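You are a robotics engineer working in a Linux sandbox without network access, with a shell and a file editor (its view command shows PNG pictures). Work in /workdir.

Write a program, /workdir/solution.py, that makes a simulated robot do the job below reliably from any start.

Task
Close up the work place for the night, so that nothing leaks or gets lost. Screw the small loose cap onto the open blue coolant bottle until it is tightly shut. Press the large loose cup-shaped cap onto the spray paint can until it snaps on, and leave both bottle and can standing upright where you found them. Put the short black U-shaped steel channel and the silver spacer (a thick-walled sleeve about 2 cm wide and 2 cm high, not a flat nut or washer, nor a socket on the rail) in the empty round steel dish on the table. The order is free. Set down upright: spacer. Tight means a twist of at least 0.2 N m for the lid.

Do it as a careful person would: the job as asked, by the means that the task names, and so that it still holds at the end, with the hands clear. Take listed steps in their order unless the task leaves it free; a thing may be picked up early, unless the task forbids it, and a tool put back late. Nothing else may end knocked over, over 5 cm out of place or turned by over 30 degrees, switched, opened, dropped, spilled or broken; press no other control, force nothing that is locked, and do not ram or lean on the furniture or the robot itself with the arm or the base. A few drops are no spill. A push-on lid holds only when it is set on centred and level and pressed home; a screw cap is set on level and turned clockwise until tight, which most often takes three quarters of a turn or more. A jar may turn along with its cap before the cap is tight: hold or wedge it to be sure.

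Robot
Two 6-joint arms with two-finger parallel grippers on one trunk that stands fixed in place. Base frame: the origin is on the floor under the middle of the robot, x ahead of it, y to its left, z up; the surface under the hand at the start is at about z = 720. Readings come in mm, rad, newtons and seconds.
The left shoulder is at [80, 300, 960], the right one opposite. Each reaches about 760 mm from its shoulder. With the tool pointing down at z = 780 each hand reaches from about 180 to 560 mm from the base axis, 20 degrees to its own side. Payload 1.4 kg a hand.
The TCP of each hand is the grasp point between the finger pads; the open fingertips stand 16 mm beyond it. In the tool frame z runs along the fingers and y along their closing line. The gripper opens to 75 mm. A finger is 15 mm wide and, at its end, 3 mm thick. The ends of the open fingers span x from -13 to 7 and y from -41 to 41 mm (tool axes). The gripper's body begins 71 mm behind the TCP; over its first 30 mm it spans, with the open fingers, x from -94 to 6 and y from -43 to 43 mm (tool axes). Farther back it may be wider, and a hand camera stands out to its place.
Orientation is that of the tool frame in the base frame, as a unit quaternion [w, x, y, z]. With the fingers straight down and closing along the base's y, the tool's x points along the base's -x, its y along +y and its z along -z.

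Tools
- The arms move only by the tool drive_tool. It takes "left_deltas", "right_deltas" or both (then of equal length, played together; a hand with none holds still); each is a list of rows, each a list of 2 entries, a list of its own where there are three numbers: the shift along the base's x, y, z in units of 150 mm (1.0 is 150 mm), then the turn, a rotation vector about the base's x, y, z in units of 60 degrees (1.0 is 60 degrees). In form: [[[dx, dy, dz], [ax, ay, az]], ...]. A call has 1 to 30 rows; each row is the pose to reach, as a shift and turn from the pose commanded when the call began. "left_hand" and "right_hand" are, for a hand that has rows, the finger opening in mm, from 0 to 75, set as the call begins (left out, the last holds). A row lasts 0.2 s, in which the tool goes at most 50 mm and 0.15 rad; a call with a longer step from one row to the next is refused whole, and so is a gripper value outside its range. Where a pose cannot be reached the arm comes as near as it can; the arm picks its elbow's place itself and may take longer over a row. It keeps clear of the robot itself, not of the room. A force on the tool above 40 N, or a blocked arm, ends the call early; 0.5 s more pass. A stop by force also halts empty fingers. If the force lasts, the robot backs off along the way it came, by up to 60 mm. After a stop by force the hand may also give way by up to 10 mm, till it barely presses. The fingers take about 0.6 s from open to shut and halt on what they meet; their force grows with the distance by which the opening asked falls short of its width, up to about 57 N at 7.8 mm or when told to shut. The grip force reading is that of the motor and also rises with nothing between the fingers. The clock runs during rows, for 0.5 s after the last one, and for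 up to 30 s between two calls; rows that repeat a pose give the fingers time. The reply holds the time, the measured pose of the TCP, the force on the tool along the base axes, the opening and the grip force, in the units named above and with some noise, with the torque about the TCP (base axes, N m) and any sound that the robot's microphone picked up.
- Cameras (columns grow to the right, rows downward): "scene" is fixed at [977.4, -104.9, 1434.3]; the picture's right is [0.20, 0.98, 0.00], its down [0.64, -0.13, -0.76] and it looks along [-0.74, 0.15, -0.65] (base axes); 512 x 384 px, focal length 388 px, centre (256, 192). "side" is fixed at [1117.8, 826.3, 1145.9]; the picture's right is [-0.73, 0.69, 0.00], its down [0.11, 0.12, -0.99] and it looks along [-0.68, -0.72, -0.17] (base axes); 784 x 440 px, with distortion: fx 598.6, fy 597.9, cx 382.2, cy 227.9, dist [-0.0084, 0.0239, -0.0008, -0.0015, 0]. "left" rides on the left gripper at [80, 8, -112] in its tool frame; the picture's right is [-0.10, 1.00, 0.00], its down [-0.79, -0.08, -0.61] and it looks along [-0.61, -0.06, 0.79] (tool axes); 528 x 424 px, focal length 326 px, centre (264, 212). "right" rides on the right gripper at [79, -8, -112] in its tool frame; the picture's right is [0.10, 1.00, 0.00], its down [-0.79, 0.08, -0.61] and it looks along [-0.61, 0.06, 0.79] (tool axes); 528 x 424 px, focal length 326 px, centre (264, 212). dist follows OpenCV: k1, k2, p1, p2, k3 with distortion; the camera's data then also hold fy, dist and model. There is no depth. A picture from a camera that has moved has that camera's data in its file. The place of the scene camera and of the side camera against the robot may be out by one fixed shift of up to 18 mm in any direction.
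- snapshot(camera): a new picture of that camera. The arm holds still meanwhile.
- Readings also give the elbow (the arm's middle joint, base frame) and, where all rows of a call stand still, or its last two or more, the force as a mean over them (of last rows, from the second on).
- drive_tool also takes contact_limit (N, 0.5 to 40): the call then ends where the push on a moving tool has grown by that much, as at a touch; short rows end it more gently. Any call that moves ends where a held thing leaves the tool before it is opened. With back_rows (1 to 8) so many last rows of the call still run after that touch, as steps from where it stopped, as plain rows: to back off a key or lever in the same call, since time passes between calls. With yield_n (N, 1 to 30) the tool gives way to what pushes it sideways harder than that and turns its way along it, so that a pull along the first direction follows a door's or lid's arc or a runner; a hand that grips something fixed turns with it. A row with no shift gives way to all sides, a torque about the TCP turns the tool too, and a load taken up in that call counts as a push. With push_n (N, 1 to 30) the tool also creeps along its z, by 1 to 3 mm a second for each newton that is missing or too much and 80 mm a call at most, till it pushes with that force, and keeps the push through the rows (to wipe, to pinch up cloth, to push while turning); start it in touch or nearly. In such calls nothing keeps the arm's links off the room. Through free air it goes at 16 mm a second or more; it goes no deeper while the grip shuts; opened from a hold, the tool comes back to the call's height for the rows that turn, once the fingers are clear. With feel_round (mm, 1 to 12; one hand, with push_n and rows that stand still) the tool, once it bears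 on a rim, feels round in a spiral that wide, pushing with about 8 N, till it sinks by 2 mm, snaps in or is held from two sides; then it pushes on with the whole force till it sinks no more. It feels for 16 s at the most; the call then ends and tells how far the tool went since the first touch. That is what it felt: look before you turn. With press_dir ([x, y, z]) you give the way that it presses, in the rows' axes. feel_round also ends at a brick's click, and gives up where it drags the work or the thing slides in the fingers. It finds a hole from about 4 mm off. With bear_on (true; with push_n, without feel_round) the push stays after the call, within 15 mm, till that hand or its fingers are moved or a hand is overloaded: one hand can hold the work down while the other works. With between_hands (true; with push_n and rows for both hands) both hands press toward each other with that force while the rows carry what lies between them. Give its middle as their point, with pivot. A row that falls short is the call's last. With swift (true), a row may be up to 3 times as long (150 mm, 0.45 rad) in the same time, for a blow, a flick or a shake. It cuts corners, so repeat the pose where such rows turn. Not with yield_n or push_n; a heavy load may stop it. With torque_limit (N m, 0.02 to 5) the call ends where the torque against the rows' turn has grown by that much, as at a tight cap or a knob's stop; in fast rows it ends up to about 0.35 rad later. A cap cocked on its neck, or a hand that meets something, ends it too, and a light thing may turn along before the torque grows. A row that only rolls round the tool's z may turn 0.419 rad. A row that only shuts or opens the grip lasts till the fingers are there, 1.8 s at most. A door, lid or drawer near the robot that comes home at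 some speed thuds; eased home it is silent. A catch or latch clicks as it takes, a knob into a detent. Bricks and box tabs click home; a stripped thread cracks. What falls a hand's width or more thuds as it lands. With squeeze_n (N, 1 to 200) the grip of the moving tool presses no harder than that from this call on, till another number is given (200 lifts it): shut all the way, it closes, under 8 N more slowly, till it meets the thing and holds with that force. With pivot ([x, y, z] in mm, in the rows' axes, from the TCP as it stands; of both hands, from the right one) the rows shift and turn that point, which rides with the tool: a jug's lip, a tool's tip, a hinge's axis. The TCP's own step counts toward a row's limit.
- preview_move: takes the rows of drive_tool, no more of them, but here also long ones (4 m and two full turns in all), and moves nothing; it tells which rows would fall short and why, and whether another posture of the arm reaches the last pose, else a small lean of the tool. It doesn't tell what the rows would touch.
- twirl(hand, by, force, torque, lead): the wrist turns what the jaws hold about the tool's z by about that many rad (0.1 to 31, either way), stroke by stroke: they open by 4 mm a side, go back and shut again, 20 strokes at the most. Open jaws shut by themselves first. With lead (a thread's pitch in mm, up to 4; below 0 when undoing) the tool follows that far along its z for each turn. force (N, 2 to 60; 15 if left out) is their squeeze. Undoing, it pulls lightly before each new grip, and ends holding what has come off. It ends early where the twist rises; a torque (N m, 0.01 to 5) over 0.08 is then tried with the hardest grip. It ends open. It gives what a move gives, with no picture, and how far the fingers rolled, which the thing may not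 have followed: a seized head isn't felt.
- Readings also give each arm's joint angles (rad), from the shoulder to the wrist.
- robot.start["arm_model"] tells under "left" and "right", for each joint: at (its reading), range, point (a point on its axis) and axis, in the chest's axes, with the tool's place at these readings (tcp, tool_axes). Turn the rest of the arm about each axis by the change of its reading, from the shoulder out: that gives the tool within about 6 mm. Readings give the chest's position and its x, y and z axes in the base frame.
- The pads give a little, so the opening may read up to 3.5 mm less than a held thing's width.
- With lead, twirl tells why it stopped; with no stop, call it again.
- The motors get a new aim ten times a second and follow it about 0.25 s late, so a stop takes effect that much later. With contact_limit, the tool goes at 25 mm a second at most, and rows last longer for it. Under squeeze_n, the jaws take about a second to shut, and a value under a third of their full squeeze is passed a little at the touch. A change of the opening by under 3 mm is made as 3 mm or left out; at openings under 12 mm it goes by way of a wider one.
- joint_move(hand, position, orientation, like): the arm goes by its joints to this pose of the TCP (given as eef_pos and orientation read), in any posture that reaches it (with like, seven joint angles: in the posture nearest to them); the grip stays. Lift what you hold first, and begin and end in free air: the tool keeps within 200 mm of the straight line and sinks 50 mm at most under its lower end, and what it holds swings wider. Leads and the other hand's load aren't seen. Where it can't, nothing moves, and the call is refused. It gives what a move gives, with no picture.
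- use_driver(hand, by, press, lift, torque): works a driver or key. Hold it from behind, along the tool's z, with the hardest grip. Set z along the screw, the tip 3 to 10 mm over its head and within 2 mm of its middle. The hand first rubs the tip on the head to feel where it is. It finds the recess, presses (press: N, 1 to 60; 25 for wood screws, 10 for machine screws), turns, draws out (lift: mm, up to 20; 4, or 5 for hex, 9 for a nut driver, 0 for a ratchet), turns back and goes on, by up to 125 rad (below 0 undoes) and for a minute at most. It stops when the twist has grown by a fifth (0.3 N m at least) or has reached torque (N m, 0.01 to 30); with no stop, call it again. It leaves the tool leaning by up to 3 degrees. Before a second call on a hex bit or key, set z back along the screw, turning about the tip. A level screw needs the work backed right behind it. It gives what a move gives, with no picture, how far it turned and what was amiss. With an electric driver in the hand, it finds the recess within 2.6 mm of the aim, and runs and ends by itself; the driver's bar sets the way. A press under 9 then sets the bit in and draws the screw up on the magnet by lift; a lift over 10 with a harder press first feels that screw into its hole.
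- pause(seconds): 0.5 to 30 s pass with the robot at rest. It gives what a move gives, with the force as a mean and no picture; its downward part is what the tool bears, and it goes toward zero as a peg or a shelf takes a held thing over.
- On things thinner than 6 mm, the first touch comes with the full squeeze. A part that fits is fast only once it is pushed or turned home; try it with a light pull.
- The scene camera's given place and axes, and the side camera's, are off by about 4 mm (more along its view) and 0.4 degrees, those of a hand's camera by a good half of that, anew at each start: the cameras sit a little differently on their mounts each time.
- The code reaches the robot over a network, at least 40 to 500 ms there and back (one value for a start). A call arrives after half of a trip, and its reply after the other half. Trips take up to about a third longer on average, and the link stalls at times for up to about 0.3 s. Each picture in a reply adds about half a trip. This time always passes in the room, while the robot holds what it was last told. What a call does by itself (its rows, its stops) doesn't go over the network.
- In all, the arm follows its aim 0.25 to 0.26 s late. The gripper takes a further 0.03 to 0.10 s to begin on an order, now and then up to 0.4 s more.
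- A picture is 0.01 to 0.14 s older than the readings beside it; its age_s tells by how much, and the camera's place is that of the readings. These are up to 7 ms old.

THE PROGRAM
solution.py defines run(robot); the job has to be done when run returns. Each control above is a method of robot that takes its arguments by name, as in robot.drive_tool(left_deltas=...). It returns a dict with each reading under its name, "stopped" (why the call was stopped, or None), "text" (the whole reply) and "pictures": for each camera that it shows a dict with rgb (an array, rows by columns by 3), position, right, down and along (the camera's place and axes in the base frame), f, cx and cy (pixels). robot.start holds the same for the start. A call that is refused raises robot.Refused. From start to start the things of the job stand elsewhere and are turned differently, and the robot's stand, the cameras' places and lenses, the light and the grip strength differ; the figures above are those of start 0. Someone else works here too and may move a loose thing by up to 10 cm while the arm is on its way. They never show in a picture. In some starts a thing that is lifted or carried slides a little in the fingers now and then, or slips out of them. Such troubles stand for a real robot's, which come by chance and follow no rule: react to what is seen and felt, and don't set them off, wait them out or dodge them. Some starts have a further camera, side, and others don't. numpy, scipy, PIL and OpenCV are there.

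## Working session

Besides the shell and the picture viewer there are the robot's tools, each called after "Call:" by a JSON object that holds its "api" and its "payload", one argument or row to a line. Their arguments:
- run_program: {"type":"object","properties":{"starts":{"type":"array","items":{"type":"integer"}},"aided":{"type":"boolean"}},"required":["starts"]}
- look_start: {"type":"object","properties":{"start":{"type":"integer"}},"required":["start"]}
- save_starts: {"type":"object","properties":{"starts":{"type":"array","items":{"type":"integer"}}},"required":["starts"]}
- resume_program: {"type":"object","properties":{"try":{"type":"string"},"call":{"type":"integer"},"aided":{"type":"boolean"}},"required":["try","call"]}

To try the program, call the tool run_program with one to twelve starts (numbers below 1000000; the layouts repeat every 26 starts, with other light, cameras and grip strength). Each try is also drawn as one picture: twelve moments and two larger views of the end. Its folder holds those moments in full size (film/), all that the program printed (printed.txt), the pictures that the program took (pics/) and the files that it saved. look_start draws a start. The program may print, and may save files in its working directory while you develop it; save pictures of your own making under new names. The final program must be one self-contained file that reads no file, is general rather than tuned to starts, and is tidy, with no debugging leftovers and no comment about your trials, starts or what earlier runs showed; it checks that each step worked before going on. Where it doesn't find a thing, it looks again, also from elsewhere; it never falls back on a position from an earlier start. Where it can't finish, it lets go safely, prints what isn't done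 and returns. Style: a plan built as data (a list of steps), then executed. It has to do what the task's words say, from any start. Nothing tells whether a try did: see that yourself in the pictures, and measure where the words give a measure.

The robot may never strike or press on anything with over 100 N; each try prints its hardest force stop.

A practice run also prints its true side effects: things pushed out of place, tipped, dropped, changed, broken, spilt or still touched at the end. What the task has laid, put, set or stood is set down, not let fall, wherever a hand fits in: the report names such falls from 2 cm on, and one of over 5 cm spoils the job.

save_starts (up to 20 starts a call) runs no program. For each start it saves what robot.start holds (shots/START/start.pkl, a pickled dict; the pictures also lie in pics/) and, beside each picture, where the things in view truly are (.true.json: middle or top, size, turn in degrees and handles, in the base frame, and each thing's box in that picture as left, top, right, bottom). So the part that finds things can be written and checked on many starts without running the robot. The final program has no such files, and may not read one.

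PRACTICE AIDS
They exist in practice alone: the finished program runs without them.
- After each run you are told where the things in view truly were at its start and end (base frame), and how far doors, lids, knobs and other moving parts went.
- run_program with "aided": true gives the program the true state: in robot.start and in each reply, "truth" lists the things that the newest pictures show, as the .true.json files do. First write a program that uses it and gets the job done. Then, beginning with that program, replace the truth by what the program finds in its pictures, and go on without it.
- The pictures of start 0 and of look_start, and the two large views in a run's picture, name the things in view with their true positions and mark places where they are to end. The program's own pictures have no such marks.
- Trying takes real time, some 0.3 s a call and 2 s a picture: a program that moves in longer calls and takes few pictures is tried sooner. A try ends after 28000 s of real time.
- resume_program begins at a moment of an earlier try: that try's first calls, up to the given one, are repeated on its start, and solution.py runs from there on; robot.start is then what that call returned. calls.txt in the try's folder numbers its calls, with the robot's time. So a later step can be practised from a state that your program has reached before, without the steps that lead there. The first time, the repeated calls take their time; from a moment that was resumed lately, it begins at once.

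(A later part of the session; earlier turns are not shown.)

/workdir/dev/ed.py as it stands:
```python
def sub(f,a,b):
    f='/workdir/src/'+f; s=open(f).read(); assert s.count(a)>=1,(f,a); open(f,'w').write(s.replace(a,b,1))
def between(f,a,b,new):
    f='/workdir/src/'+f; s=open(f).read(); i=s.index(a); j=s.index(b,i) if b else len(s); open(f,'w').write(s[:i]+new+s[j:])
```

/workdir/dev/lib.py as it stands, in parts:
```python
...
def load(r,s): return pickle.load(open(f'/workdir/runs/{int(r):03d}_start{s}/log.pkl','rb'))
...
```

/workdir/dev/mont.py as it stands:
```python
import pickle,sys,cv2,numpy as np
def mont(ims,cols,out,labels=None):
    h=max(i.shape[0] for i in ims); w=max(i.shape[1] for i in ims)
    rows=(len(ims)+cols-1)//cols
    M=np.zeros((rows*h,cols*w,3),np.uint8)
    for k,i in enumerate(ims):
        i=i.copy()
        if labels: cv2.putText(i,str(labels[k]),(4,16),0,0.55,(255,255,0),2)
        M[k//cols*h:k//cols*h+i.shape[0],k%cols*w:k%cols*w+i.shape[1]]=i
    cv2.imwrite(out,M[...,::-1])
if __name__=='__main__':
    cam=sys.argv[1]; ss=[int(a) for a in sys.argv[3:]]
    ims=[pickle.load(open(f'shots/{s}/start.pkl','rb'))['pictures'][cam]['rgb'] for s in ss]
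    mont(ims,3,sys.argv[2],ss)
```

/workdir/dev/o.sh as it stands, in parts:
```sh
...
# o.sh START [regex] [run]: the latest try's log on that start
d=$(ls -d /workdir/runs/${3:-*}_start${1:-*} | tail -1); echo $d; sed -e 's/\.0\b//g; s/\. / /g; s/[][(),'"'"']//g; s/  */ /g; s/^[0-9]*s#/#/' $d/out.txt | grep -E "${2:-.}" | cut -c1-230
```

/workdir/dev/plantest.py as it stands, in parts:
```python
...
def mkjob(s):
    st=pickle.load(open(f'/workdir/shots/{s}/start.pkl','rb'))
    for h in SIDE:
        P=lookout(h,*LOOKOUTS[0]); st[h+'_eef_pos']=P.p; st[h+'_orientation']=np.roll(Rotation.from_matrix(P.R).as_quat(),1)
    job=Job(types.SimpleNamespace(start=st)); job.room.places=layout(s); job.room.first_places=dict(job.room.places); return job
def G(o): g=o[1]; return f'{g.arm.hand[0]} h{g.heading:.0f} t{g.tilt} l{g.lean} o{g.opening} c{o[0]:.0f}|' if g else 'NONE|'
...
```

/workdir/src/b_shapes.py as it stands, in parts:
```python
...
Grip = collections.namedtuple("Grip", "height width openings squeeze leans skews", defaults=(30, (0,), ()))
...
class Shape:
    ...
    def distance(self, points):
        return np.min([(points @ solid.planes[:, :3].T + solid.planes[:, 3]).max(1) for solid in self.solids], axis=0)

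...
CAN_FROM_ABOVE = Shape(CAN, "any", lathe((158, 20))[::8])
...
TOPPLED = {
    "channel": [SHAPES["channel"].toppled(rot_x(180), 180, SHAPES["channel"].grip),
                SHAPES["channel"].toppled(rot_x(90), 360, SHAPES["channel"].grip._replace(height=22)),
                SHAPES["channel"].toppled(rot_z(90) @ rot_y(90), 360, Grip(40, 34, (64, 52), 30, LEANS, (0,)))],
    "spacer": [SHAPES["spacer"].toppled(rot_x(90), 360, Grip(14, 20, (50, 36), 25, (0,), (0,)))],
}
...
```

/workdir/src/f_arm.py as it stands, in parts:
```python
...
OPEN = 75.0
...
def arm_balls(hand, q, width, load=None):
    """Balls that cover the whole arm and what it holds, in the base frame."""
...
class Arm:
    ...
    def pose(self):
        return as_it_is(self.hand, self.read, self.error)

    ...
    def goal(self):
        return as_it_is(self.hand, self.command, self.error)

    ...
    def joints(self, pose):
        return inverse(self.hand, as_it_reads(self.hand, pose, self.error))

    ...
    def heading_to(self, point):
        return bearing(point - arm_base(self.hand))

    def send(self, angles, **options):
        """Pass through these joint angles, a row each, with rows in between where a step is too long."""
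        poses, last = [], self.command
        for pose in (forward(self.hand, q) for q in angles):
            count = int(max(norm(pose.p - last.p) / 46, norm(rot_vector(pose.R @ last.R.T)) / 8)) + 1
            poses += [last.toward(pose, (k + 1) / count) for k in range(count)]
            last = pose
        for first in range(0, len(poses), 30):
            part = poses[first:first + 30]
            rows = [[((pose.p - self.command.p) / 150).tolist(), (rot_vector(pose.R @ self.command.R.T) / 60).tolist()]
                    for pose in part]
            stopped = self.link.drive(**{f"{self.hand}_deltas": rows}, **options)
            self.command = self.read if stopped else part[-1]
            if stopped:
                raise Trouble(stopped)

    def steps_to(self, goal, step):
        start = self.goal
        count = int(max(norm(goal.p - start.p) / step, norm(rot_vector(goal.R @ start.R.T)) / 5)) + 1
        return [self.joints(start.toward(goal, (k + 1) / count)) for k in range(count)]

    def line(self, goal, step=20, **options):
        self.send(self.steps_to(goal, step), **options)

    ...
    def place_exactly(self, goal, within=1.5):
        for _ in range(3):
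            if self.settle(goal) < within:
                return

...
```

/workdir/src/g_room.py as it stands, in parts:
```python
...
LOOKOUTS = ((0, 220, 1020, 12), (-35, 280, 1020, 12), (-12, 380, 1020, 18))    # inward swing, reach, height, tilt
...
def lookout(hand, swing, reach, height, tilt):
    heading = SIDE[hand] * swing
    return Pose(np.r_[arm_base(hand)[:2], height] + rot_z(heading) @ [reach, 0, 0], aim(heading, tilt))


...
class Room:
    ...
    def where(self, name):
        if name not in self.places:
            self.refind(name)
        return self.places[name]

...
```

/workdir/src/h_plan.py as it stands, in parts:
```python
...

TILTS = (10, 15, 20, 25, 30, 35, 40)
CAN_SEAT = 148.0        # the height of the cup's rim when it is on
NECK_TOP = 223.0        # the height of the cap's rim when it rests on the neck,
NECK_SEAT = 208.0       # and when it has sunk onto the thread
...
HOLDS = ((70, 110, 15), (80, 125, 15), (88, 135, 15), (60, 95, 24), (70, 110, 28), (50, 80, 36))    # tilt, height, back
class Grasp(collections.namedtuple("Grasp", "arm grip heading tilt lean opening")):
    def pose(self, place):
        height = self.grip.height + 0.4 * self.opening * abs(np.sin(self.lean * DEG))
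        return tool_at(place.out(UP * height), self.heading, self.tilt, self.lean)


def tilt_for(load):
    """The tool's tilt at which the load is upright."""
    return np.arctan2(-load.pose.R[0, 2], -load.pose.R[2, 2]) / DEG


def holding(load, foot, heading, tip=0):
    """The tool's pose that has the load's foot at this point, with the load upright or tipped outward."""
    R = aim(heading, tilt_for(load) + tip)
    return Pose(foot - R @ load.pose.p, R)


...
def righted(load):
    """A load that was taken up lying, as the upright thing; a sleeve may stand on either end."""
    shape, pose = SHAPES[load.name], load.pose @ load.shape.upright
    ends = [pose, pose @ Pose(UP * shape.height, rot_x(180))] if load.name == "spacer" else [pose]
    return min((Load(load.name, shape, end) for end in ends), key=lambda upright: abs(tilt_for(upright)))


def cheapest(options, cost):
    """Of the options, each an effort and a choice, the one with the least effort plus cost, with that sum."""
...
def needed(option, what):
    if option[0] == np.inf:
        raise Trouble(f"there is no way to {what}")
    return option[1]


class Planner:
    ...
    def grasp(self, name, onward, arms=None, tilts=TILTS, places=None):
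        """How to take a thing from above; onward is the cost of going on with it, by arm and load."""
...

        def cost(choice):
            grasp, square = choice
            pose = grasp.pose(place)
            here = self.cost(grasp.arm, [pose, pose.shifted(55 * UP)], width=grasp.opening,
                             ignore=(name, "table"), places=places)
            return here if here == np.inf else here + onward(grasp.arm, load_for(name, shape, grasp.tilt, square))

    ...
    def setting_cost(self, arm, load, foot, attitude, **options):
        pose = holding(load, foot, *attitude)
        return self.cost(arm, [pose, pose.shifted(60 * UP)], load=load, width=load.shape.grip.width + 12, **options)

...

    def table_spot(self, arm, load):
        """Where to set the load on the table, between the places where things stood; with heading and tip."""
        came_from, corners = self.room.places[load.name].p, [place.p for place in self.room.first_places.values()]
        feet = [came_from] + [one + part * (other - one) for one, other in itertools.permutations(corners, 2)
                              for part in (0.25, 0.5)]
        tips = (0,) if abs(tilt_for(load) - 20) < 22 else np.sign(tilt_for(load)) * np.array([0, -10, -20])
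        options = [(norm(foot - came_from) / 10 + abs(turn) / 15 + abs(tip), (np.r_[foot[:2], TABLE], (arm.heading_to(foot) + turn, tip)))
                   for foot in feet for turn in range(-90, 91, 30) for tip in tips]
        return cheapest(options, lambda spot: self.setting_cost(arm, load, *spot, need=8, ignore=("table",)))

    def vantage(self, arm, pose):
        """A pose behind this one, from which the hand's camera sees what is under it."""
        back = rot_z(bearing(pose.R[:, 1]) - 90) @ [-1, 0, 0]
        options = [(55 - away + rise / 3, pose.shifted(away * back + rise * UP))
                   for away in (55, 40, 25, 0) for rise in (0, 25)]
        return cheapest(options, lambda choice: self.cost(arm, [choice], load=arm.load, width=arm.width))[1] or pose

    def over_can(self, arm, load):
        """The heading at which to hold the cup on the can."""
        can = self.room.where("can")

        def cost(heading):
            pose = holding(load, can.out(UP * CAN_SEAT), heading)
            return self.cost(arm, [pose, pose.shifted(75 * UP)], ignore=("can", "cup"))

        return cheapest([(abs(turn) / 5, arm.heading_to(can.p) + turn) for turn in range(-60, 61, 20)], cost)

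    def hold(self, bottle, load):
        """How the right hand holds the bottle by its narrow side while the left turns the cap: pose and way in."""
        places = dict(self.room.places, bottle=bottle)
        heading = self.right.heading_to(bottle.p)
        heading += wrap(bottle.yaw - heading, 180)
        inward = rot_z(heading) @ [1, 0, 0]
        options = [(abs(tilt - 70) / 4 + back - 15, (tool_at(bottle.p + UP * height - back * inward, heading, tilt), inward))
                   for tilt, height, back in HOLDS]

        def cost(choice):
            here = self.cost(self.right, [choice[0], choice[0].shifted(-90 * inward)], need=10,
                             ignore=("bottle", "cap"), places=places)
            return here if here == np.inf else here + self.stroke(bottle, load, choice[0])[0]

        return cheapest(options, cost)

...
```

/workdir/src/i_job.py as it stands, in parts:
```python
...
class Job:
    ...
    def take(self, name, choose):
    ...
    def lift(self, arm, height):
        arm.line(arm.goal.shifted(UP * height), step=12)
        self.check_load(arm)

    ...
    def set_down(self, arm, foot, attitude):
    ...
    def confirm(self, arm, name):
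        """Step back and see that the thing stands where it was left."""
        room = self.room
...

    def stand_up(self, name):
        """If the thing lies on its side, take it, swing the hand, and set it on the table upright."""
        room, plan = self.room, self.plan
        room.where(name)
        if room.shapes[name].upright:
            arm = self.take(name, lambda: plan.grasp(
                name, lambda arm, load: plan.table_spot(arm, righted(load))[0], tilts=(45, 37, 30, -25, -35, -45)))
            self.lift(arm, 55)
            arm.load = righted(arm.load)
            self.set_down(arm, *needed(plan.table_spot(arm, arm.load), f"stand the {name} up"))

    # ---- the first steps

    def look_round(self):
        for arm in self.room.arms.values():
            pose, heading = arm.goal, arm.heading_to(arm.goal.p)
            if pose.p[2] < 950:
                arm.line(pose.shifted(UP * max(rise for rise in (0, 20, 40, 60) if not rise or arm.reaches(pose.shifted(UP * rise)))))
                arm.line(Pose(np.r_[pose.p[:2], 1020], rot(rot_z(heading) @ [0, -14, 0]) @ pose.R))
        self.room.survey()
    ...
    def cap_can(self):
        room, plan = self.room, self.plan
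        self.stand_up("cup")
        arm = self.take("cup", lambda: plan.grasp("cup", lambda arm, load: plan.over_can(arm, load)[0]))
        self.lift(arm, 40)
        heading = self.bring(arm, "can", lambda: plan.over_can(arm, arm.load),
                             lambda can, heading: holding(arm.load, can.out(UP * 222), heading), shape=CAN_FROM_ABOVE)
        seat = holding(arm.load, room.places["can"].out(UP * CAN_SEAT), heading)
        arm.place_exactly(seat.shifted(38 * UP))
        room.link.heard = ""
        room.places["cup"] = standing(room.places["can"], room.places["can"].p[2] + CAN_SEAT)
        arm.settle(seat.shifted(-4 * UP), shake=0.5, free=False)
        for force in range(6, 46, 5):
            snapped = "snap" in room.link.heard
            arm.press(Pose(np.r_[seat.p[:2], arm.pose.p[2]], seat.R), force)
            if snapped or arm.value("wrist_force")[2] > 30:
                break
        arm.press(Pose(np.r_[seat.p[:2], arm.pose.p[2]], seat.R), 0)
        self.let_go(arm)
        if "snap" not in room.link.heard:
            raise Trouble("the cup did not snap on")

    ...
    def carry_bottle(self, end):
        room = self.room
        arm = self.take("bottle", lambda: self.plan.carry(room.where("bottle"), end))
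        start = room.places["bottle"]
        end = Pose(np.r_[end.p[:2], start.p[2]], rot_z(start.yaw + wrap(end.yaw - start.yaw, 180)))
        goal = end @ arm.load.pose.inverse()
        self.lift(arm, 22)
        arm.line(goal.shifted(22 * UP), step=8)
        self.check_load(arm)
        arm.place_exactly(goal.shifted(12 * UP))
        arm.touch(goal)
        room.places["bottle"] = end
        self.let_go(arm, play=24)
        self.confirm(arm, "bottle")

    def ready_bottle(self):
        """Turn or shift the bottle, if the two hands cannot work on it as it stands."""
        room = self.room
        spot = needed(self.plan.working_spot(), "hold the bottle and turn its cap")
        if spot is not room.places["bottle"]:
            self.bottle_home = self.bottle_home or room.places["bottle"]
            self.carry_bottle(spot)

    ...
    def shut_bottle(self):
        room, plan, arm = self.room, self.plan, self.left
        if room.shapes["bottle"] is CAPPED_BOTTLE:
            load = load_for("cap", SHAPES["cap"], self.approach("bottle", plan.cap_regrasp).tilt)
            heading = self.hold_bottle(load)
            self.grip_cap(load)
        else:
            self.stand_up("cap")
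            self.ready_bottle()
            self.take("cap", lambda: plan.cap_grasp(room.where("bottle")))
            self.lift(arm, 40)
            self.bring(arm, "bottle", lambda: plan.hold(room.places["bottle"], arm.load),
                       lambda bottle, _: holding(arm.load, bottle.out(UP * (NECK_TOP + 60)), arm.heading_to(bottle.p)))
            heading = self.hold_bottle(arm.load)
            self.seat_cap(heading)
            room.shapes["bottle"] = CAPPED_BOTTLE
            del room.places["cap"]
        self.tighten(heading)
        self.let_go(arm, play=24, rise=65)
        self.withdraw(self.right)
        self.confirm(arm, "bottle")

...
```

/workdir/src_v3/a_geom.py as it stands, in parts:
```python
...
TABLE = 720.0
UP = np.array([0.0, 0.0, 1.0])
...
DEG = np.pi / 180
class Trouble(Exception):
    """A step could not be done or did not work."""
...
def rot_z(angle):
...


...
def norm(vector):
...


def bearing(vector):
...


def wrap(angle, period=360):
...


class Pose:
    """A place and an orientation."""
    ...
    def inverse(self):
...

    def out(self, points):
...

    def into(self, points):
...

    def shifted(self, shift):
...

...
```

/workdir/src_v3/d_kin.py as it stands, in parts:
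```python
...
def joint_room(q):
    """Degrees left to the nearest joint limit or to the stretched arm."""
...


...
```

```bash
cd /workdir; cat src/c_vision.py src/d_kin.py src/e_calib.py
```

```text
# ---------------------------------------------------------------- vision

def soft(value, low, high):
    return np.clip((value - low) / (high - low), 0, 1)


class View:
    """One picture: where it was taken from, its edges, its colours and what is hidden in it."""

    def __init__(self, picture):
        self.pose = Pose(picture["position"], np.array([picture[k] for k in ("right", "down", "along")]).T)
        self.f, self.centre = picture["f"], np.array([picture["cx"], picture["cy"]], float)
        rgb = cv2.GaussianBlur(picture["rgb"].astype(np.float32), (0, 0), 0.7)
        grey = rgb[(np.ptp(rgb, axis=2) < 0.25 * rgb.max(2)) & (rgb.mean(2) > np.percentile(rgb.mean(2), 50))]
        self.rgb = rgb / np.median(grey if len(grey) else rgb.reshape(-1, 3), axis=0).clip(1)
        self.open = np.ones(rgb.shape[:2], np.uint8)
        self.fields = {}

    def project(self, points):
        local = self.pose.into(points)
        return local[..., :2] / np.maximum(local[..., 2:], 1.0) * self.f + self.centre

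    def cover(self, mask, points, margin=2):
        if (self.pose.into(points)[:, 2] > 5).all():
            hull = cv2.convexHull(self.project(points).clip(-9000, 9000).astype(np.int32))
            cv2.fillConvexPoly(mask, hull, 0)
            cv2.polylines(mask, [hull], True, 0, 2 * margin + 1)

    @staticmethod
    def sample(image, pixels):
        """The picture's values at these places; zero outside it."""
        flat = pixels.astype(np.float32).reshape(-1, pixels.shape[-2], 2) - 0.5
        values = [cv2.remap(image, flat[i:i + 30000], None, cv2.INTER_LINEAR) for i in range(0, len(flat), 30000)]
        return np.concatenate(values).reshape(pixels.shape[:-1] + image.shape[2:])

    def gradients(self, blur):
        """The colours' structure tensor against the local brightness: two parts for direction, one for strength."""
        if blur not in self.fields:
            image = cv2.GaussianBlur(self.rgb, (0, 0), blur) if blur else self.rgb
            light = cv2.GaussianBlur(self.rgb.mean(2), (0, 0), 6)[..., None] + 0.15
            gx, gy = (cv2.Scharr(image, -1, *order, scale=(1 + blur) / 32) / light for order in ((1, 0), (0, 1)))
            self.fields[blur] = np.dstack([part.mean(2) for part in (gx * gx - gy * gy, 2 * gx * gy, gx * gx + gy * gy)])
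        return self.fields[blur]

    def edges(self, blur):
        """How clearly an edge runs at each pixel and which way, whatever its contrast."""
        if ("edges", blur) not in self.fields:
            tensor = cv2.GaussianBlur(self.gradients(blur), (0, 0), 0.6 + 0.5 * blur)
            self.fields["edges", blur] = tensor[..., :2] / (tensor[..., 2:] + 0.016 ** 2)
        return self.fields["edges", blur]

    def colour(self, name):
        if name not in self.fields:
            r, g, b = cv2.split(self.rgb)
            top = self.rgb.max(2) + 0.05
            grey = 1 - soft(np.ptp(self.rgb, axis=2) / top, 0.18, 0.33)
            self.fields.update(
                red=soft((r - g) / top, 0.2, 0.4) * (1 - soft((g - b) / (r - g).clip(0.02), 0.15, 0.35)),
                blue=soft((b - r) / top, 0.15, 0.35) * soft((b - g) / top, 0.05, 0.2),
                any=np.ones_like(top),
                dark=1 - soft(top, 0.5, 0.8),
                grey=grey * soft(top, 0.2, 0.35),
                plain=grey * soft(top, 0.3, 0.45) * (1 - soft(np.sqrt(self.gradients(0)[..., 2]), 0.025, 0.06)))
        return self.fields[name]

    def trace(self, shape, pose, count):
        """The shape's visible edges: points in the room, their pixels, normals and weights."""
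        points, along, weight = shape.outline(pose.into(self.pose.p), count)
        pixels = self.project(pose.out(points))
        tangent = self.project(pose.out(points + 0.2 * along)) - pixels
        normal = tangent[:, ::-1] * [1, -1] / (norm(tangent)[:, None] + 1e-9)
        return pose.out(points), pixels, normal, weight

    def size(self, shape, pose):
        """About how many pixels the shape is across."""
        return np.sqrt(2 * shape.radius * max(shape.height, shape.radius)) * self.f / norm(pose.p - self.pose.p)

    def score(self, shape, pose, shifts, mask, blur, count=48):
        """How well the shape, shifted by each of these, fits edges and colours; and how much of it shows."""
        points, _, normal, weight = self.trace(shape, pose, count)
        pixels = self.project(points + shifts[:, None])
        double = np.c_[normal[:, 0] ** 2 - normal[:, 1] ** 2, 2 * normal[:, 0] * normal[:, 1]]
        shown = self.sample(mask, pixels) * (weight / weight.sum())
        match = ((self.sample(self.edges(blur), pixels) * double).sum(2) * shown).sum(1)
        shown = shown.sum(1)
        pixels = self.project(pose.out(shape.spots) + shifts[:, None])
        seen = self.sample(mask, pixels)
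        hue = ((self.sample(self.colour(shape.colour), pixels) * seen).sum(1) + 0.1) / (seen.sum(1) + 0.2)
        return match / np.maximum(shown, 0.3) * soft(hue, 0, shape.share), shown

    def search(self, shape, centre, reach, mask, heights=(0,), yaws=None, count=4):
        """The likeliest poses of the standing shape within reach of the centre."""
        if yaws is None:
            yaws = np.arange(0, shape.period, 12) if shape.period else [0]
        cells = int(np.ceil(reach / 45))
        width = 2 * reach / cells
        found = []
        for cell in itertools.product((np.arange(cells) + 0.5) * width - reach, repeat=2):
            middle = Pose(centre + np.r_[cell, 0])
            pixel, size = self.project(middle.out(UP * shape.height / 2)), self.size(shape, middle)
            spare = (width + shape.radius) * self.f / norm(middle.p - self.pose.p)
            if norm(np.array(cell)) > reach + width / 2 or (abs(pixel - self.centre) > self.centre + spare).any():
                continue
            blur = 0 if size < 30 else 1 if size < 60 else 2 if size < 110 else 4
            steps = int(np.ceil(width / ((2 + blur) * norm(middle.p - self.pose.p) / self.f)))
            line = ((np.arange(steps) + 0.5) / steps - 0.5) * width
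            shifts = box(line, line, heights)
            hue = self.sample(self.colour(shape.colour), self.project(middle.out(shape.spots) + shifts[:, None]))
            shifts = shifts[hue.max(1) > 0.3]
            for yaw in yaws if len(shifts) else []:
                pose = Pose(middle.p, rot_z(yaw))
                match, shown = self.score(shape, pose, shifts, mask, blur)
                match *= np.sqrt(shown)
                found += [(match[i], pose.shifted(shifts[i])) for i in np.argsort(-match)[:20]]
        best = []
        for match, pose in sorted(found, key=lambda entry: -entry[0]):
            if len(best) < count and match > 0.15 and all(
                    norm(self.project(pose.p) - self.project(other.p)) > 0.12 * self.size(shape, pose) + 2
                    or abs(wrap(pose.yaw - other.yaw, 180)) > 30 for other in best):
                best.append(pose)
        return best

    def offsets(self, pixels, normal, span):
        """How far along each normal the nearest clear edge lies, and how clear it is."""
        steps = np.arange(-span - 1, span + 1.1, 0.5)
        tensor = self.sample(self.gradients(0), pixels[:, None] + steps[:, None] * normal[:, None])
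        nx, ny = normal[:, :1], normal[:, 1:]
        aligned = tensor[..., 0] * (nx * nx - ny * ny) + tensor[..., 1] * 2 * nx * ny
        strength = np.sqrt(aligned.clip(0))
        before, here, after = strength[:, :-2], strength[:, 1:-1], strength[:, 2:]
        merit = (here >= before) * (here > after) * np.sqrt(here) * np.exp(-0.5 * (steps[1:-1] / span) ** 2)
        pick = np.arange(len(pixels)), merit.argmax(1)
        vertex = 0.25 * (after[pick] - before[pick]) / (2 * here[pick] - before[pick] - after[pick] + 1e-9)
        clear = here[pick] ** 2 / (tensor[:, 1:-1, 2][pick] + 0.012 ** 2) * (merit[pick] > 0)
        return steps[1:-1][pick[1]] + vertex.clip(-0.5, 0.5), clear

    def fit(self, shape, start, mask, spread, span=None):
        """Move the shape onto the picture's edges. Spread is how far it may shift and turn, in its own axes."""
        pose, state, axes = start, np.zeros(6), np.kron(np.eye(2), start.R)
        prior = axes @ np.diag(np.maximum(spread, 1e-3) ** -2.0) @ axes.T
        size = self.size(shape, pose)
        span = span or 2 + size / 25
        for span in np.geomspace(span, 1.5, 5).repeat(2):
            points, pixels, normal, weight = self.trace(shape, pose, int(np.clip(3 * size, 50, 260)))
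            offset, clear = self.offsets(pixels, normal, span)
            weight = weight * self.sample(mask, pixels[None])[0]
            moves = [np.tile(axis, (len(points), 1)) for axis in np.eye(3)]
            moves += [np.cross(axis * DEG, points - pose.out(UP * shape.height / 2)) for axis in np.eye(3)]
            slope = np.array([((self.project(points + 0.1 * m) - pixels) * normal).sum(1) * 10 for m in moves]).T
            step = np.zeros(6)
            for _ in range(3):
                trust = weight * clear / (1 + ((offset - slope @ step) / (0.4 * span)) ** 2) ** 2
                trust *= 30 / len(points) / 0.5 ** 2
                information = slope.T @ (slope * trust[:, None])
                step = np.linalg.solve(information + prior, slope.T @ (trust * offset) - prior @ state)
            state += step
            pose = start.turned(rot(state[3:]), start.out(UP * shape.height / 2)).shifted(state[:3])
        support = (weight * clear * np.exp(-0.5 * (offset / (0.8 + size / 200)) ** 2)).sum() / max(weight.sum(), 1)
        match, shown = self.score(shape, pose, np.zeros((1, 3)), mask, 0 if size < 60 else 1, 120)
        return Sighting(pose, np.sqrt(support * max(match[0], 0)), shown[0], information)

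    def slide(self, shape, pose, shifts, mask, spread, blur=2):
        """Fit the shape, beginning at the best of these shifts."""
        match = self.score(shape, pose, shifts, mask, blur, 96)[0]
        return self.fit(shape, pose.shifted(shifts[match.argmax()]), mask, spread)


class Sighting:
    """A thing as one picture shows it."""

    def __init__(self, pose, quality, shown, information):
        self.pose, self.quality, self.shown = pose, quality, shown
        self.information = information    # about the shift and the turn of its middle

    @property
    def merit(self):
        return self.quality * min(self.shown / 0.8, 1) ** 0.4


# ---------------------------------------------------------------- arm geometry

DOWN = np.diag([-1.0, 1.0, -1.0])
WRIST_TO_TCP = np.array([44.0, 0.0, 166.3])
UPPER_ARM, FOREARM, FOREARM_BEND = 264.0, np.hypot(245, 60), np.arctan2(60, 245) / DEG
JOINT_LOW = np.array([-140, -85, 6, -85, -84, -114])
JOINT_HIGH = np.array([140, 115, 170, 83, 84, 114])
JOINT_STIFFNESS = np.array([80, 80, 80, 10, 10, 10])     # N m / rad
JOINT_PLAY = np.array([0.4, 1.1, -1.0, 0.7, 0.5, 0.45])  # how far friction lets each joint stop short


def aim(heading, tilt, lean=0):
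    """The tool's orientation: pointing down, then tilted outward along the heading and leant to its side."""
    return rot_z(heading) @ rot_x(lean) @ rot_y(-tilt) @ DOWN


def arm_base(hand):
    return np.array([60.0, 300.0 * SIDE[hand], 960.0])


def skeleton(hand, q):
    """Shoulder, elbow, the two wrist joints, and the tool's pose at these joint angles."""
    swing = Pose(arm_base(hand), rot_z(q[0]))
    pitch = rot_y(q[1] + q[2] + q[3] - 180)
    shoulder = np.array([20.0, 0, 0])
    elbow = shoulder + rot_y(q[1]) @ UP * UPPER_ARM
    knuckle = elbow + rot_y(q[1] + q[2] - FOREARM_BEND) @ UP * FOREARM
    joints = swing.out(np.array([shoulder, elbow, knuckle, knuckle - 74 * pitch @ UP]))
    R = swing.R @ pitch @ rot_x(q[4]) @ rot_z(q[5]) @ DOWN
    return joints, Pose(joints[3] + R @ WRIST_TO_TCP, R)


def forward(hand, q):
    return skeleton(hand, q)[1]


def inverse(hand, pose):
    """The joint angles for this pose; out of reach, those of the stretched arm."""
    wrist = pose.p - pose.R @ WRIST_TO_TCP - arm_base(hand)
    swing = bearing(wrist)
    M = rot_z(-swing) @ pose.R @ DOWN
    pitch = np.arctan2(M[0, 2], M[2, 2])
    x, z = norm(wrist[:2]) - 20 + 74 * np.sin(pitch), wrist[2] + 74 * np.cos(pitch)
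    span = np.clip(np.hypot(x, z), 60, UPPER_ARM + FOREARM - 0.01)
    lift = np.arctan2(x, z) - np.arccos((UPPER_ARM ** 2 + span ** 2 - FOREARM ** 2) / (2 * UPPER_ARM * span))
    bend = np.arccos((span ** 2 - UPPER_ARM ** 2 - FOREARM ** 2) / (2 * UPPER_ARM * FOREARM)) + FOREARM_BEND * DEG
    return np.array([swing * DEG, lift, bend, pitch + np.pi - lift - bend,
                     -np.arcsin(np.clip(M[1, 2], -1, 1)), np.arctan2(M[1, 0], M[1, 1])]) / DEG


def joint_room(q):
    """Degrees left to the nearest joint limit or to the stretched arm."""
    return min((q - JOINT_LOW).min(), (JOINT_HIGH - q).min(), (q[2] - FOREARM_BEND - 18) / 2)


def as_it_is(hand, read, error):
    """The tool's true pose for a read one; the error is a turn in the wrist's axes and a shift."""
    q = inverse(hand, read)
    wrist = rot_z(q[0]) @ rot_y(q[1] + q[2] + q[3] - 180)
    return Pose(read.p + error[3:], rot(wrist @ error[:3]) @ read.R)


def as_it_reads(hand, true, error):
    read = true
    for _ in range(2):
        guess = as_it_is(hand, read, error)
        read = Pose(true.p - error[3:], read.R @ guess.R.T @ true.R)
    return read


# ---------------------------------------------------------------- calibration

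def fingertip_shift(view, tool, width):
    """Where the fingertips show against where they should, in the tool's axes; None if they do not show well."""
    tips = Shape(fingers(width)[:2], "dark", box((2,), (-width / 2 - 4, width / 2 + 4), (0, 6)), inner=0)
    mask = np.zeros_like(view.open)
    for pixel in view.project(tool.out(box((3,), (-width / 2, width / 2), (16,)))):
        cv2.circle(mask, tuple(pixel.astype(int).tolist()), 30, 1, -1)
    line = np.arange(-7, 7.1, 1.0)
    shifts = box(line, line, (0,)) @ view.pose.R.T
    start = tool.shifted(shifts[view.score(tips, tool, shifts, np.ones_like(mask), 1, 120)[0].argmax()])
    seen = view.fit(tips, start, mask, [4, 4, 4, 0, 0, 0], span=4)
    return tool.into(seen.pose.p) if seen.quality > 0.6 else None


def adjust(shots, places):
    """Find the cameras' errors and the things' places that best explain all sightings together.

    A shot is a camera's name, the tool's read pose (for the fixed camera, its own), the camera's pose on it,
    the camera pose at which its sightings were fitted, and those sightings.
    """
    cameras, names = sorted({shot[0] for shot in shots}), sorted(places)
    spread = [[0.4] * 3 + [11] * 3 if camera == "scene" else [4] * 3 + [4] * 3 for camera in cameras]
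    spread += [[0.01] * 6 if shot[0] == "scene" else [0.4] * 3 + [2] * 3 for shot in shots]
    spread = np.ravel(spread)
    scales = []
    for shot in shots:
        for name, seen in shot[4].items():
            ray = seen.pose.p - shot[3].p
            doubt = np.linalg.inv(seen.information + 1e-4 * np.eye(6))[:5, :5] + np.diag([0.7] * 3 + [1.5] * 2)
            doubt[:3, :3] += np.outer(ray, ray) * 0.015 ** 2
            scales.append(np.linalg.cholesky(np.linalg.inv(doubt)).T)

    def misfit(x):
        errors, spots = x[:len(spread)].reshape(-1, 6), x[len(spread):].reshape(-1, 2)
        rows, scale = [x[:len(spread)] / spread], iter(scales)
        for own, (camera, read, mount, used, sightings) in zip(errors[len(cameras):], shots):
            error = errors[cameras.index(camera)] + own
            true = Pose(read.p + error[3:], rot(error[:3]) @ read.R) if camera == "scene" else \
                as_it_is(camera, read, error)
            warp = used @ (true @ mount).inverse()
            for name, seen in sightings.items():
                half = UP * SHAPES[name].height / 2
                shift = warp.out(np.r_[spots[names.index(name)], TABLE] + half) - seen.pose.out(half)
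                lean = (warp.R - seen.pose.R)[:2, 2] / DEG
                row = next(scale) @ np.r_[shift, -lean[1], lean[0]]
                rows.append(row * np.sqrt(np.log1p(row @ row / 16) * 16 / (row @ row + 1e-9)))
        return np.concatenate(rows)

    start = np.r_[np.zeros(len(spread)), np.ravel([places[name].p[:2] for name in names])]
    x = least_squares(misfit, start, x_scale=np.r_[spread, np.full(2 * len(names), 5.0)], max_nfev=25, ftol=1e-4).x
    spots = x[len(spread):].reshape(-1, 2)
    return (dict(zip(cameras, x[:len(spread)].reshape(-1, 6))),
            {name: Pose(np.r_[spot, TABLE], places[name].R) for name, spot in zip(names, spots)})
```

```bash
cd /workdir; grep -H -E "held thing left|slipped" runs/*/out.txt | grep -v "^.*Trouble in" | cut -c1-150; ls runs | sed 's/_start/ /' | awk '{a[$1]=a[$1]" "$2} END{for(k in a) print k, a[k]}' | sort | tail -16
```

```text
runs/027_start2/out.txt:77s#32   | stopped in row 9 (left hand): the held thing left the tool; the commanded pose is now the measured one
runs/027_start2/out.txt:Not done: put the channel in the dish (the left arm stopped in row 9 (left hand): the held thing left the tool; the commanded 
runs/028_start0/out.txt:75s#31   | stopped in row 4 (right hand): the held thing left the tool; the commanded pose is now the measured one
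runs/028_start0/out.txt:Not done: put the channel in the dish (the right arm stopped in row 4 (right hand): the held thing left the tool; the commande
runs/028_start0/out.txt:525s#240   | stopped in row 1 (right hand): the held thing left the tool; the commanded pose is now the measured one
runs/028_start0/out.txt:Not done: screw the cap onto the bottle (the left arm stopped in row 1 (right hand): the held thing left the tool; the command
runs/031_start4/out.txt:129s#59   | stopped in row 7 (left hand): the held thing left the tool; the commanded pose is now the measured one
016  0 1 11 12 2 3 4 5 6 7 8 9
017  0
018  0
019  0
020  0
021  0
022  0
023  0
024  0
025  0 1 6 7
026  7
027  0 2 3 4 6 7
028  0 2 3 4 6 7 8 9
029  4 7 9
030  7
031  0 4 6 8 9
```

```bash
cd /workdir; for r in 027_start0 028_start0 031_start0 027_start2 028_start2 027_start4 028_start4; do echo $r; grep -E "load " runs/$r/out.txt | sed -e 's/\.0\b//g; s/\. / /g; s/[][(),'"'"']//g; s/  */ /g' | awk '{printf "%s %s(%s,%s,%s %s) ", $1,$4,$6,$7,$8,$9}' | cut -c1-900; echo; done
```

```text
027_start0
74s#30 channel(0.4,-0.1,27.4 tilt20) 81s#33 channel(0.4,-0.2,27.3 tilt19.8) 87s#35 channel(0.4,-0.3,27.3 tilt19.3) 141s#57 spacer(-3,-2.9,17.9 tilt24.7) 147s#60 spacer(-2,-1.8,17.1 tilt25.3) 153s#62 spacer(-2.7,-2.8,17.7 tilt24.8) 199s#82 cup(-0.5,0,40.1 tilt18) 204s#85 cup(-1,0.2,39.6 tilt19.4) 265s#110 cap(-1.7,4.1,17.6 tilt10.2) 272s#113 cap(-1.6,3.6,16.9 tilt10.5) 300s#124 cap(-1.4,3.1,16.2 tilt9.5) 

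028_start0
72s#30 channel(0.5,0.9,27.4 tilt20.2) 145s#68 channel(1.3,1.7,33 tilt25) 150s#71 channel(0.4,2.7,36.4 tilt25.6) 158s#74 channel(0.2,2.3,36.2 tilt25.4) 209s#96 spacer(-1.5,-1.7,18.3 tilt19.9) 214s#99 spacer(-1.6,-1.6,18.4 tilt19.2) 222s#102 spacer(-1.1,-1.3,17.9 tilt18) 271s#124 cup(-1,-0.7,39.3 tilt17.8) 276s#127 cup(-1.7,-0.2,39 tilt18.8) 349s#155 cap(-0.2,-0.3,17.5 tilt11.2) 356s#158 cap(0.2,-1.6,17.2 tilt10.7) 385s#169 cap(1,-2.9,15.7 tilt9) 400s#174 cap(1.2,-2.7,15.7 tilt9.1) 414s#179 cap(1.2,-2.9,15.7 tilt8.7) 

031_start0
70s#29 channel(0.1,-3.9,15.4 tilt22.3) 75s#32 channel(0.1,-4.1,15.2 tilt22.5) 82s#35 channel(0.3,1.2,17.8 tilt23.4) 131s#57 spacer(-0.7,-0.8,17.8 tilt19) 136s#60 spacer(-0.1,0.1,17 tilt17.9) 144s#63 spacer(-0,0,17.1 tilt16.7) 197s#86 cup(-0.3,-0.9,45 tilt19.3) 204s#89 cup(-1.6,-0.1,44.9 tilt19.2) 261s#114 cap(-0.6,0.6,19.8 tilt10.7) 268s#117 cap(-0.4,0.2,19.3 tilt10.6) 303s#129 cap(-0.4,0.5,19.8 tilt10.2) 318s#134 cap(-0.4,0.6,19.9 tilt10.1) 

027_start2
73s#30 channel(-0.2,-1.7,19.3 tilt19.9) 

028_start2
71s#30 channel(-0.2,-2.5,18.9 tilt24.8) 76s#33 channel(-0.2,-2.7,18.7 tilt24.8) 83s#36 channel(-0.3,-2.7,18.7 tilt24.8) 132s#59 spacer(-1.5,-0.6,18.3 tilt12.1) 137s#62 spacer(-0.6,-0.2,17.4 tilt9.9) 144s#65 spacer(-1.3,-0.5,17.9 tilt11.1) 187s#87 cup(0.6,0.6,36 tilt15.5) 192s#90 cup(1.1,-0.9,38.4 tilt14.5) 247s#116 cap(-2,-2,16.8 tilt20.8) 253s#119 cap(-1.9,-2,17.1 tilt19.3) 284s#131 cap(-1.9,-1.9,17.1 tilt19.5) 302s#137 cap(-1.8,-1.7,17 tilt19.7) 

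027_start4
70s#29 channel(-0.4,-8.5,16.3 tilt25) 74s#32 channel(-0.4,-8.9,16 tilt24.9) 80s#34 channel(-0.5,-8.6,15.7 tilt26.5) 141s#68 spacer(0,0,22.8 tilt24) 146s#71 spacer(1.3,0.5,21.6 tilt25.2) 151s#73 spacer(0.6,0.4,23.4 tilt24.4) 186s#91 cup(0.4,-0.6,36.9 tilt9.3) 192s#94 cup(-0.6,0.1,37.4 tilt9.9) 241s#118 cap(0.6,-0.2,18.3 tilt16.2) 245s#121 cap(1.1,-0.1,17.8 tilt15.4) 274s#133 cap(0.7,-0.1,18.2 tilt16.4) 295s#140 cap(1.8,0.2,18.1 tilt16.3) 

028_start4
81s#35 channel(2.7,-1.8,31.4 tilt34.5) 85s#38 channel(3,-0.8,32.5 tilt34.1) 92s#41 channel(2.9,-0.9,32.4 tilt34.4) 137s#63 spacer(0.3,-0.1,17.2 tilt20) 141s#66 spacer(0.2,-0.2,17.2 tilt20.3) 148s#69 spacer(0.1,-0.1,17.2 tilt19.9) 184s#88 cup(0.2,-0.5,39.2 tilt9.1) 192s#91 cup(0.1,-0.3,39.5 tilt10.3) 240s#115 cap(1.3,0.1,17.4 tilt16.1) 
```

```bash
cd /workdir; cat dev/ed.py; cat dev/plantest.py; cat dev/lib.py | head -40
```

```text
def sub(f,a,b):
    f='/workdir/src/'+f; s=open(f).read(); assert s.count(a)>=1,(f,a); open(f,'w').write(s.replace(a,b,1))
def between(f,a,b,new):
    f='/workdir/src/'+f; s=open(f).read(); i=s.index(a); j=s.index(b,i) if b else len(s); open(f,'w').write(s[:i]+new+s[j:])
import sys; sys.path.insert(0,'/workdir/dev')
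from lib import *; import json,types
def layout(s):
    th={}
    for f in glob.glob(f'/workdir/shots/{s}/pics/*.true.json'): th.update(things(json.load(open(f))['things']))
    pl={n:tpose(th[n]) for n in SHAPES if n in th}
    if 'cap' not in pl: pl['cap']=pl['cup'].shifted([20,420,0])
    if 'dish' not in pl: pl['dish']=Pose({12:[529,36,720]}.get(s,[pl['cup'].p[0]+30,-30,720]))
    return pl
def mkjob(s):
    st=pickle.load(open(f'/workdir/shots/{s}/start.pkl','rb'))
    for h in SIDE:
        P=lookout(h,*LOOKOUTS[0]); st[h+'_eef_pos']=P.p; st[h+'_orientation']=np.roll(Rotation.from_matrix(P.R).as_quat(),1)
    job=Job(types.SimpleNamespace(start=st)); job.room.places=layout(s); job.room.first_places=dict(job.room.places); return job
def G(o): g=o[1]; return f'{g.arm.hand[0]} h{g.heading:.0f} t{g.tilt} l{g.lean} o{g.opening} c{o[0]:.0f}|' if g else 'NONE|'
def plan(job):
    room=job.room; P=job.plan; out=[]
    for n in ('channel','spacer'):
        o=P.grasp(n,lambda a,l:P.dish_spot(a,l)[0]); out+=[n[:2],G(o)]
        if o[1]: l=load_for(n,SHAPES[n],o[1].tilt); d=P.dish_spot(o[1].arm,l)[1]; room.places[n]=standing(holding(l,room.places["dish"].p+d[0],*d[1])@l.pose,734); out+=[round(norm(d[0][:2])),d[1][1]]
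    out+=['cup',G(P.grasp('cup',lambda a,l:P.over_can(a,l)[0]))]
    room.places['cup']=room.places['can'].shifted(UP*148)
    c,sp=P.working_spot(); B=room.places['bottle']
    if sp: out+=['bot',(sp.p-B.p)[:2].astype(int),round(wrap(sp.yaw-B.yaw)),'cap',G(P.cap_grasp(sp)),sp.into(P.hold(sp,load_for('cap',SHAPES['cap'],P.cap_grasp(sp)[1].tilt))[1][0].out(PINCH))[[0,2]].round()]
    else: out+=['bot NONE']
    return out
if __name__=='__main__':
  for s in range(26):
    t0=time.time(); print(s,*plan(mkjob(s)),f't{time.time()-t0:.0f}')
import glob,pickle,sys,time
import numpy as np
for _f in sorted(glob.glob('/workdir/src/[a-y]_*.py')): exec(compile(open(_f).read(),_f,'exec'))
sys.path.insert(0,'/workdir/dev')
from mont import mont
from base import things
np.set_printoptions(precision=1,suppress=True,linewidth=200)
def load(r,s): return pickle.load(open(f'/workdir/runs/{int(r):03d}_start{s}/log.pkl','rb'))
def rpose(h,r):
    w,x,y,z=r[h+'_orientation']; return Pose(r[h+'_eef_pos'],Rotation.from_quat([x,y,z,w]).as_matrix())
def tpose(t): return Pose(t['centre'][:2]+[t['foot_top_z'][0]],rot_z(t['yaw']))
def drawfit(v,rgb,items,k=2):
    im=cv2.resize((255*(rgb/255)**.7).astype('u1'),None,fx=k,fy=k,interpolation=cv2.INTER_CUBIC)
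    for sh,pose,col in items:
        for u in v.trace(sh,pose,70)[1]: cv2.circle(im,tuple(np.round((u*k-.5)*16).clip(-1e6,1e6).astype(int).tolist()),12,col,-1,cv2.LINE_AA,4)
    return im
def crop(v,rgb,sh,pose,n=250,pad=1.5,dots=True):
    u=v.project(pose.out(sh.points)); c=(u.max(0)+u.min(0))/2; half=max(np.ptp(u,axis=0).max()/2*pad,12); k=n/(2*half)
    M=np.array([[k,0,-k*(c[0]-half-.5)-.5],[0,k,-k*(c[1]-half-.5)-.5]])
    im=cv2.warpAffine((255*(rgb/255)**.7).astype('u1'),M,(n,n),flags=cv2.INTER_CUBIC)
    if dots:
        for u in v.trace(sh,pose,70)[1]: cv2.circle(im,tuple(np.round(((u-c+half)*k-.5)*16).clip(-1e6,1e6).astype(int).tolist()),14,(0,255,0),-1,cv2.LINE_AA,4)
    return im
def alltruth(L):
    th={}
    for e in L: th.update(things(e['truth'] or []))
    return th
S16=(0,1,2,3,4,5,6,7,8,9,11,12)
```

```bash
cd /workdir; cat > /tmp/e1.py <<'EOF'
import sys; sys.path.insert(0,'/workdir/dev')
from ed import *
sub('b_shapes.py',"Grip(14, 20, (50, 36), 25, (0,), (0,))","Grip(17, 20, (50, 36), 25, (0,), (0,))")
# arm
sub('f_arm.py',"""            self.command = self.read if stopped else part[-1]
""","""            self.command = self.read if stopped or "out of reach" in self.link.reading["text"] else part[-1]
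""")
sub('f_arm.py',"""        start = self.goal
        count = int(max(norm(goal.p""","""        if joint_room(self.joints(goal)) < -3:
            raise Trouble(f"the {self.hand} arm does not reach that far")
        start = self.goal
        count = int(max(norm(goal.p""")
# planner
sub('h_plan.py',"""TILTS = (10, 15, 20, 25, 30, 35, 40)
""","""TILTS = (10, 15, 20, 25, 30, 35, 40)
INWARD_TILTS = (-23, -30)
""")
sub('h_plan.py',"""        height = self.grip.height + 0.4 * self.opening * abs(np.sin(self.lean * DEG))
""","""        height = self.grip.height + 0.4 * self.opening * abs(np.sin(self.lean * DEG)) + min(self.tilt, 0) / 5.5
""")
between('h_plan.py',"    def table_spot(","    def over_can(",'''    def table_spot(self, arm, load):
        """Where to set the load on the table, between the places where things stood; with heading and tip."""
        came_from, corners = self.room.places[load.name].p, [place.p for place in self.room.first_places.values()]
        feet = [came_from] + [one + part * (other - one) for one, other in itertools.permutations(corners, 2)
                              for part in (0.25, 0.5)]
        tilt = tilt_for(load)
        tips = {np.clip(tilt, *limits) - tilt for limits in ((-30, 40), (-23, 33))}
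        options = [(norm(foot - came_from) / 10 + abs(turn) / 15 + abs(tip),
                    (np.r_[foot[:2], TABLE], (arm.heading_to(foot) + turn, tip)))
                   for foot in feet for turn in range(-90, 91, 30) for tip in tips if abs(tip) < 30]

        def cost(spot):
            foot, (heading, tip) = spot
            tips = (tip, TILTS[-1] - tilt) if load.shape.upright else (tip,)    # what lies must be taken again, aslant
            return sum(self.setting_cost(arm, load, foot, (heading, tip), ignore=("table",)) for tip in tips)

        return cheapest(options, cost)

    def righting(self, arm, load):
        """As what to set down a thing that was taken up lying: upright, or else lying where there is more room."""
        return cheapest([(0, righted(load)), (400, load)], lambda choice: self.table_spot(arm, choice)[0])

    def vantage(self, arm, pose, away=55):
        """A pose about so far behind this one, from which the hand's camera sees what is under it."""
        back = rot_z(bearing(pose.R[:, 1]) - 90) @ [-1, 0, 0]
        options = [((1 - part) * away + rise / 3, pose.shifted(part * away * back + rise * UP))
                   for part in (1, 0.75, 0.5, 0) for rise in (0, 25)]
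        return cheapest(options, lambda choice: self.cost(arm, [choice], load=arm.load, width=arm.width))[1] or pose

    def over_top(self, arm, top, heading):
        """Where to hold the load for a look at the top of a tall thing; the more the hand slants, the farther back."""
        return self.vantage(arm, holding(arm.load, top, heading), max(3.5 * (tilt_for(arm.load) - 20), 0))

''')
sub('h_plan.py',"""        def cost(choice):
            here = self.cost(self.right, [choice[0], choice[0].shifted(-90 * inward)], need=10,
                             ignore=("bottle", "cap"), places=places)
""","""        parked = arm_balls("left", inverse("left", lookout("left", *LOOKOUTS[0])), OPEN)

        def cost(choice):
            here = self.cost(self.right, [choice[0], choice[0].shifted(-90 * inward)], need=10,
                             ignore=("bottle", "cap"), places=places, other=parked)
""")
sub('h_plan.py',"""                   for tilt, height, back in HOLDS]

""","""                   for tilt, height, back in HOLDS]
""")
# job
between('i_job.py',"    def stand_up(","    # ---- the first steps",'''    def stand_up(self, name):
        """If the thing lies on its side, take it aslant, swing the hand, and set it on the table upright."""
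        room, plan = self.room, self.plan
        room.where(name)
        for _ in range(4):
            if not room.shapes[name].upright:
                return
            arm = self.take(name, lambda: plan.grasp(name, lambda arm, load: plan.righting(arm, load)[0],
                                                     tilts=TILTS + INWARD_TILTS))
            self.lift(arm, 55)
            arm.load = needed(plan.righting(arm, arm.load), f"stand the {name} up")
            self.set_down(arm, *plan.table_spot(arm, arm.load)[1])
            self.confirm(arm, name)
        raise Trouble(f"the {name} does not stay upright")

''')
sub('i_job.py',"""                             lambda can, heading: holding(arm.load, can.out(UP * 222), heading), shape=CAN_FROM_ABOVE)""",
"""                             lambda can, heading: plan.over_top(arm, can.out(UP * 222), heading), shape=CAN_FROM_ABOVE)""")
sub('i_job.py',"""        arm.place_exactly(seat.shifted(38 * UP))
""","""        arm.line(seat.shifted(60 * UP), step=12)
        arm.place_exactly(seat.shifted(38 * UP))
""")
sub('i_job.py',"""lambda bottle, _: holding(arm.load, bottle.out(UP * (NECK_TOP + 60)), arm.heading_to(bottle.p)))""",
"""lambda bottle, _: plan.over_top(arm, bottle.out(UP * (NECK_TOP + 60)), arm.heading_to(bottle.p)))""")
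sub('i_job.py',"""        end = Pose(np.r_[end.p[:2], start.p[2]], rot_z(start.yaw + wrap(end.yaw - start.yaw, 180)))
""","""        self.bottle_home = self.bottle_home or start
        ends = [Pose(np.r_[end.p[:2], start.p[2]], rot_z(end.yaw + half)) for half in (0, 180)]
        end = min(ends, key=lambda end: abs(arm.joints(end @ arm.load.pose.inverse())[5]))
""")
sub('i_job.py',"""            self.bottle_home = self.bottle_home or room.places["bottle"]
""","")
EOF
python /tmp/e1.py; cat > dev/lietest.py <<'EOF'
import sys; sys.path.insert(0,'/workdir/dev')
from plantest import *
rng=np.random.default_rng(1); n=[0,0,0]
for s in range(26):
    job=mkjob(s); room=job.room; P=job.plan; room.places['channel']=room.places['dish'].shifted([24,0,14]); room.shapes['spacer']=TOPPLED['spacer'][0]; out=[]
    p0=room.places['spacer'].p
    for k in range(2):
        while 1:
            p=p0+np.r_[rng.normal(0,50,2),0]
            if all(room.shapes[m].distance(q.into((p+10*UP)[None]))[0]>14 for m,q in room.places.items() if m!='spacer'): break
        room.places['spacer']=Pose(p,rot_z(rng.uniform(-180,180))); t0=time.time()
        o=P.grasp('spacer',lambda a,l:P.righting(a,l)[0],tilts=TILTS+INWARD_TILTS); out+=[p[:2].astype(int),G(o),f'{time.time()-t0:.0f}s']
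        n[2 if not o[1] else int(o[0]>400)]+=1
    print(s,*out)
print(n)
EOF
timeout 550 python dev/lietest.py
```

```text
0 [366  29] l h-38 t35 l0 o50 c68| 24s [283  33] r h62 t35 l0 o50 c69| 17s
1 [296 -10] l h-72 t35 l0 o50 c70| 17s [337 -38] l h-76 t35 l0 o50 c71| 18s
2 [413 162] NONE| 2s [479 172] l h55 t-30 l0 o50 c99| 13s
3 [357 108] l h0 t35 l0 o50 c69| 11s [383 185] r h83 t35 l0 o50 c86| 4s
4 [347  50] l h-75 t35 l0 o50 c70| 14s [461 155] r h79 t35 l0 o50 c139| 2s
5 [411 162] l h-46 t35 l0 o50 c68| 8s [399 159] l h60 t35 l0 o50 c76| 9s
6 [ 538 -172] r h75 t15 l0 o50 c498| 1s [ 513 -141] r h37 t35 l0 o50 c72| 6s
7 [351  23] r h32 t35 l0 o50 c69| 10s [381  31] l h1 t35 l0 o50 c72| 9s
8 [356 145] l h-24 t40 l0 o50 c66| 8s [398  75] l h19 t35 l0 o50 c74| 13s
9 [449  11] r h38 t35 l0 o50 c70| 15s [520 -33] NONE| 0s
10 [396 115] l h-38 t35 l0 o50 c67| 7s [362  57] r h11 t35 l0 o50 c72| 14s
11 [441  56] l h20 t35 l0 o50 c74| 10s [382  57] r h84 t35 l0 o50 c72| 6s
12 [386 -80] NONE| 0s [413   4] l h-119 t10 l0 o50 c512| 1s
13 [329 125] l h-32 t35 l0 o50 c88| 22s [442 140] l h-14 t35 l0 o50 c76| 9s
14 [455 166] l h27 t40 l0 o50 c88| 0s [482 121] l h24 t35 l0 o50 c73| 6s
15 [501  38] r h53 t40 l0 o50 c86| 11s [473 -17] r h62 t40 l0 o50 c82| 11s
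16 [286  48] r h47 t10 l0 o50 c458| 7s [327  71] r h65 t35 l0 o50 c69| 13s
17 [564 113] l h22 t35 l0 o50 c80| 5s [581 139] NONE| 0s
18 [344 248] l h2 t40 l0 o50 c71| 5s [385 168] l h5 t35 l0 o50 c69| 5s
19 [438  65] r h45 t35 l0 o50 c73| 21s [360  87] r h74 t35 l0 o50 c73| 10s
20 [400 227] NONE| 0s [243 181] l h42 t-30 l0 o50 c98| 2s
21 [ 344 -112] r h12 t40 l0 o50 c70| 12s [352 -75] l h-62 t35 l0 o50 c69| 16s
22 [454 102] l h15 t35 l0 o50 c72| 8s [419  80] l h-120 t35 l0 o50 c78| 19s
23 [431 -10] l h-62 t35 l0 o50 c70| 21s [424  61] l h-42 t35 l0 o50 c68| 15s
24 [461 107] l h16 t35 l0 o50 c73| 6s [452 103] l h-36 t35 l0 o50 c69| 4s
25 [396 -32] r h16 t35 l0 o50 c70| 12s [ 401 -119] r h51 t35 l0 o50 c70| 6s
[44, 3, 5]
```

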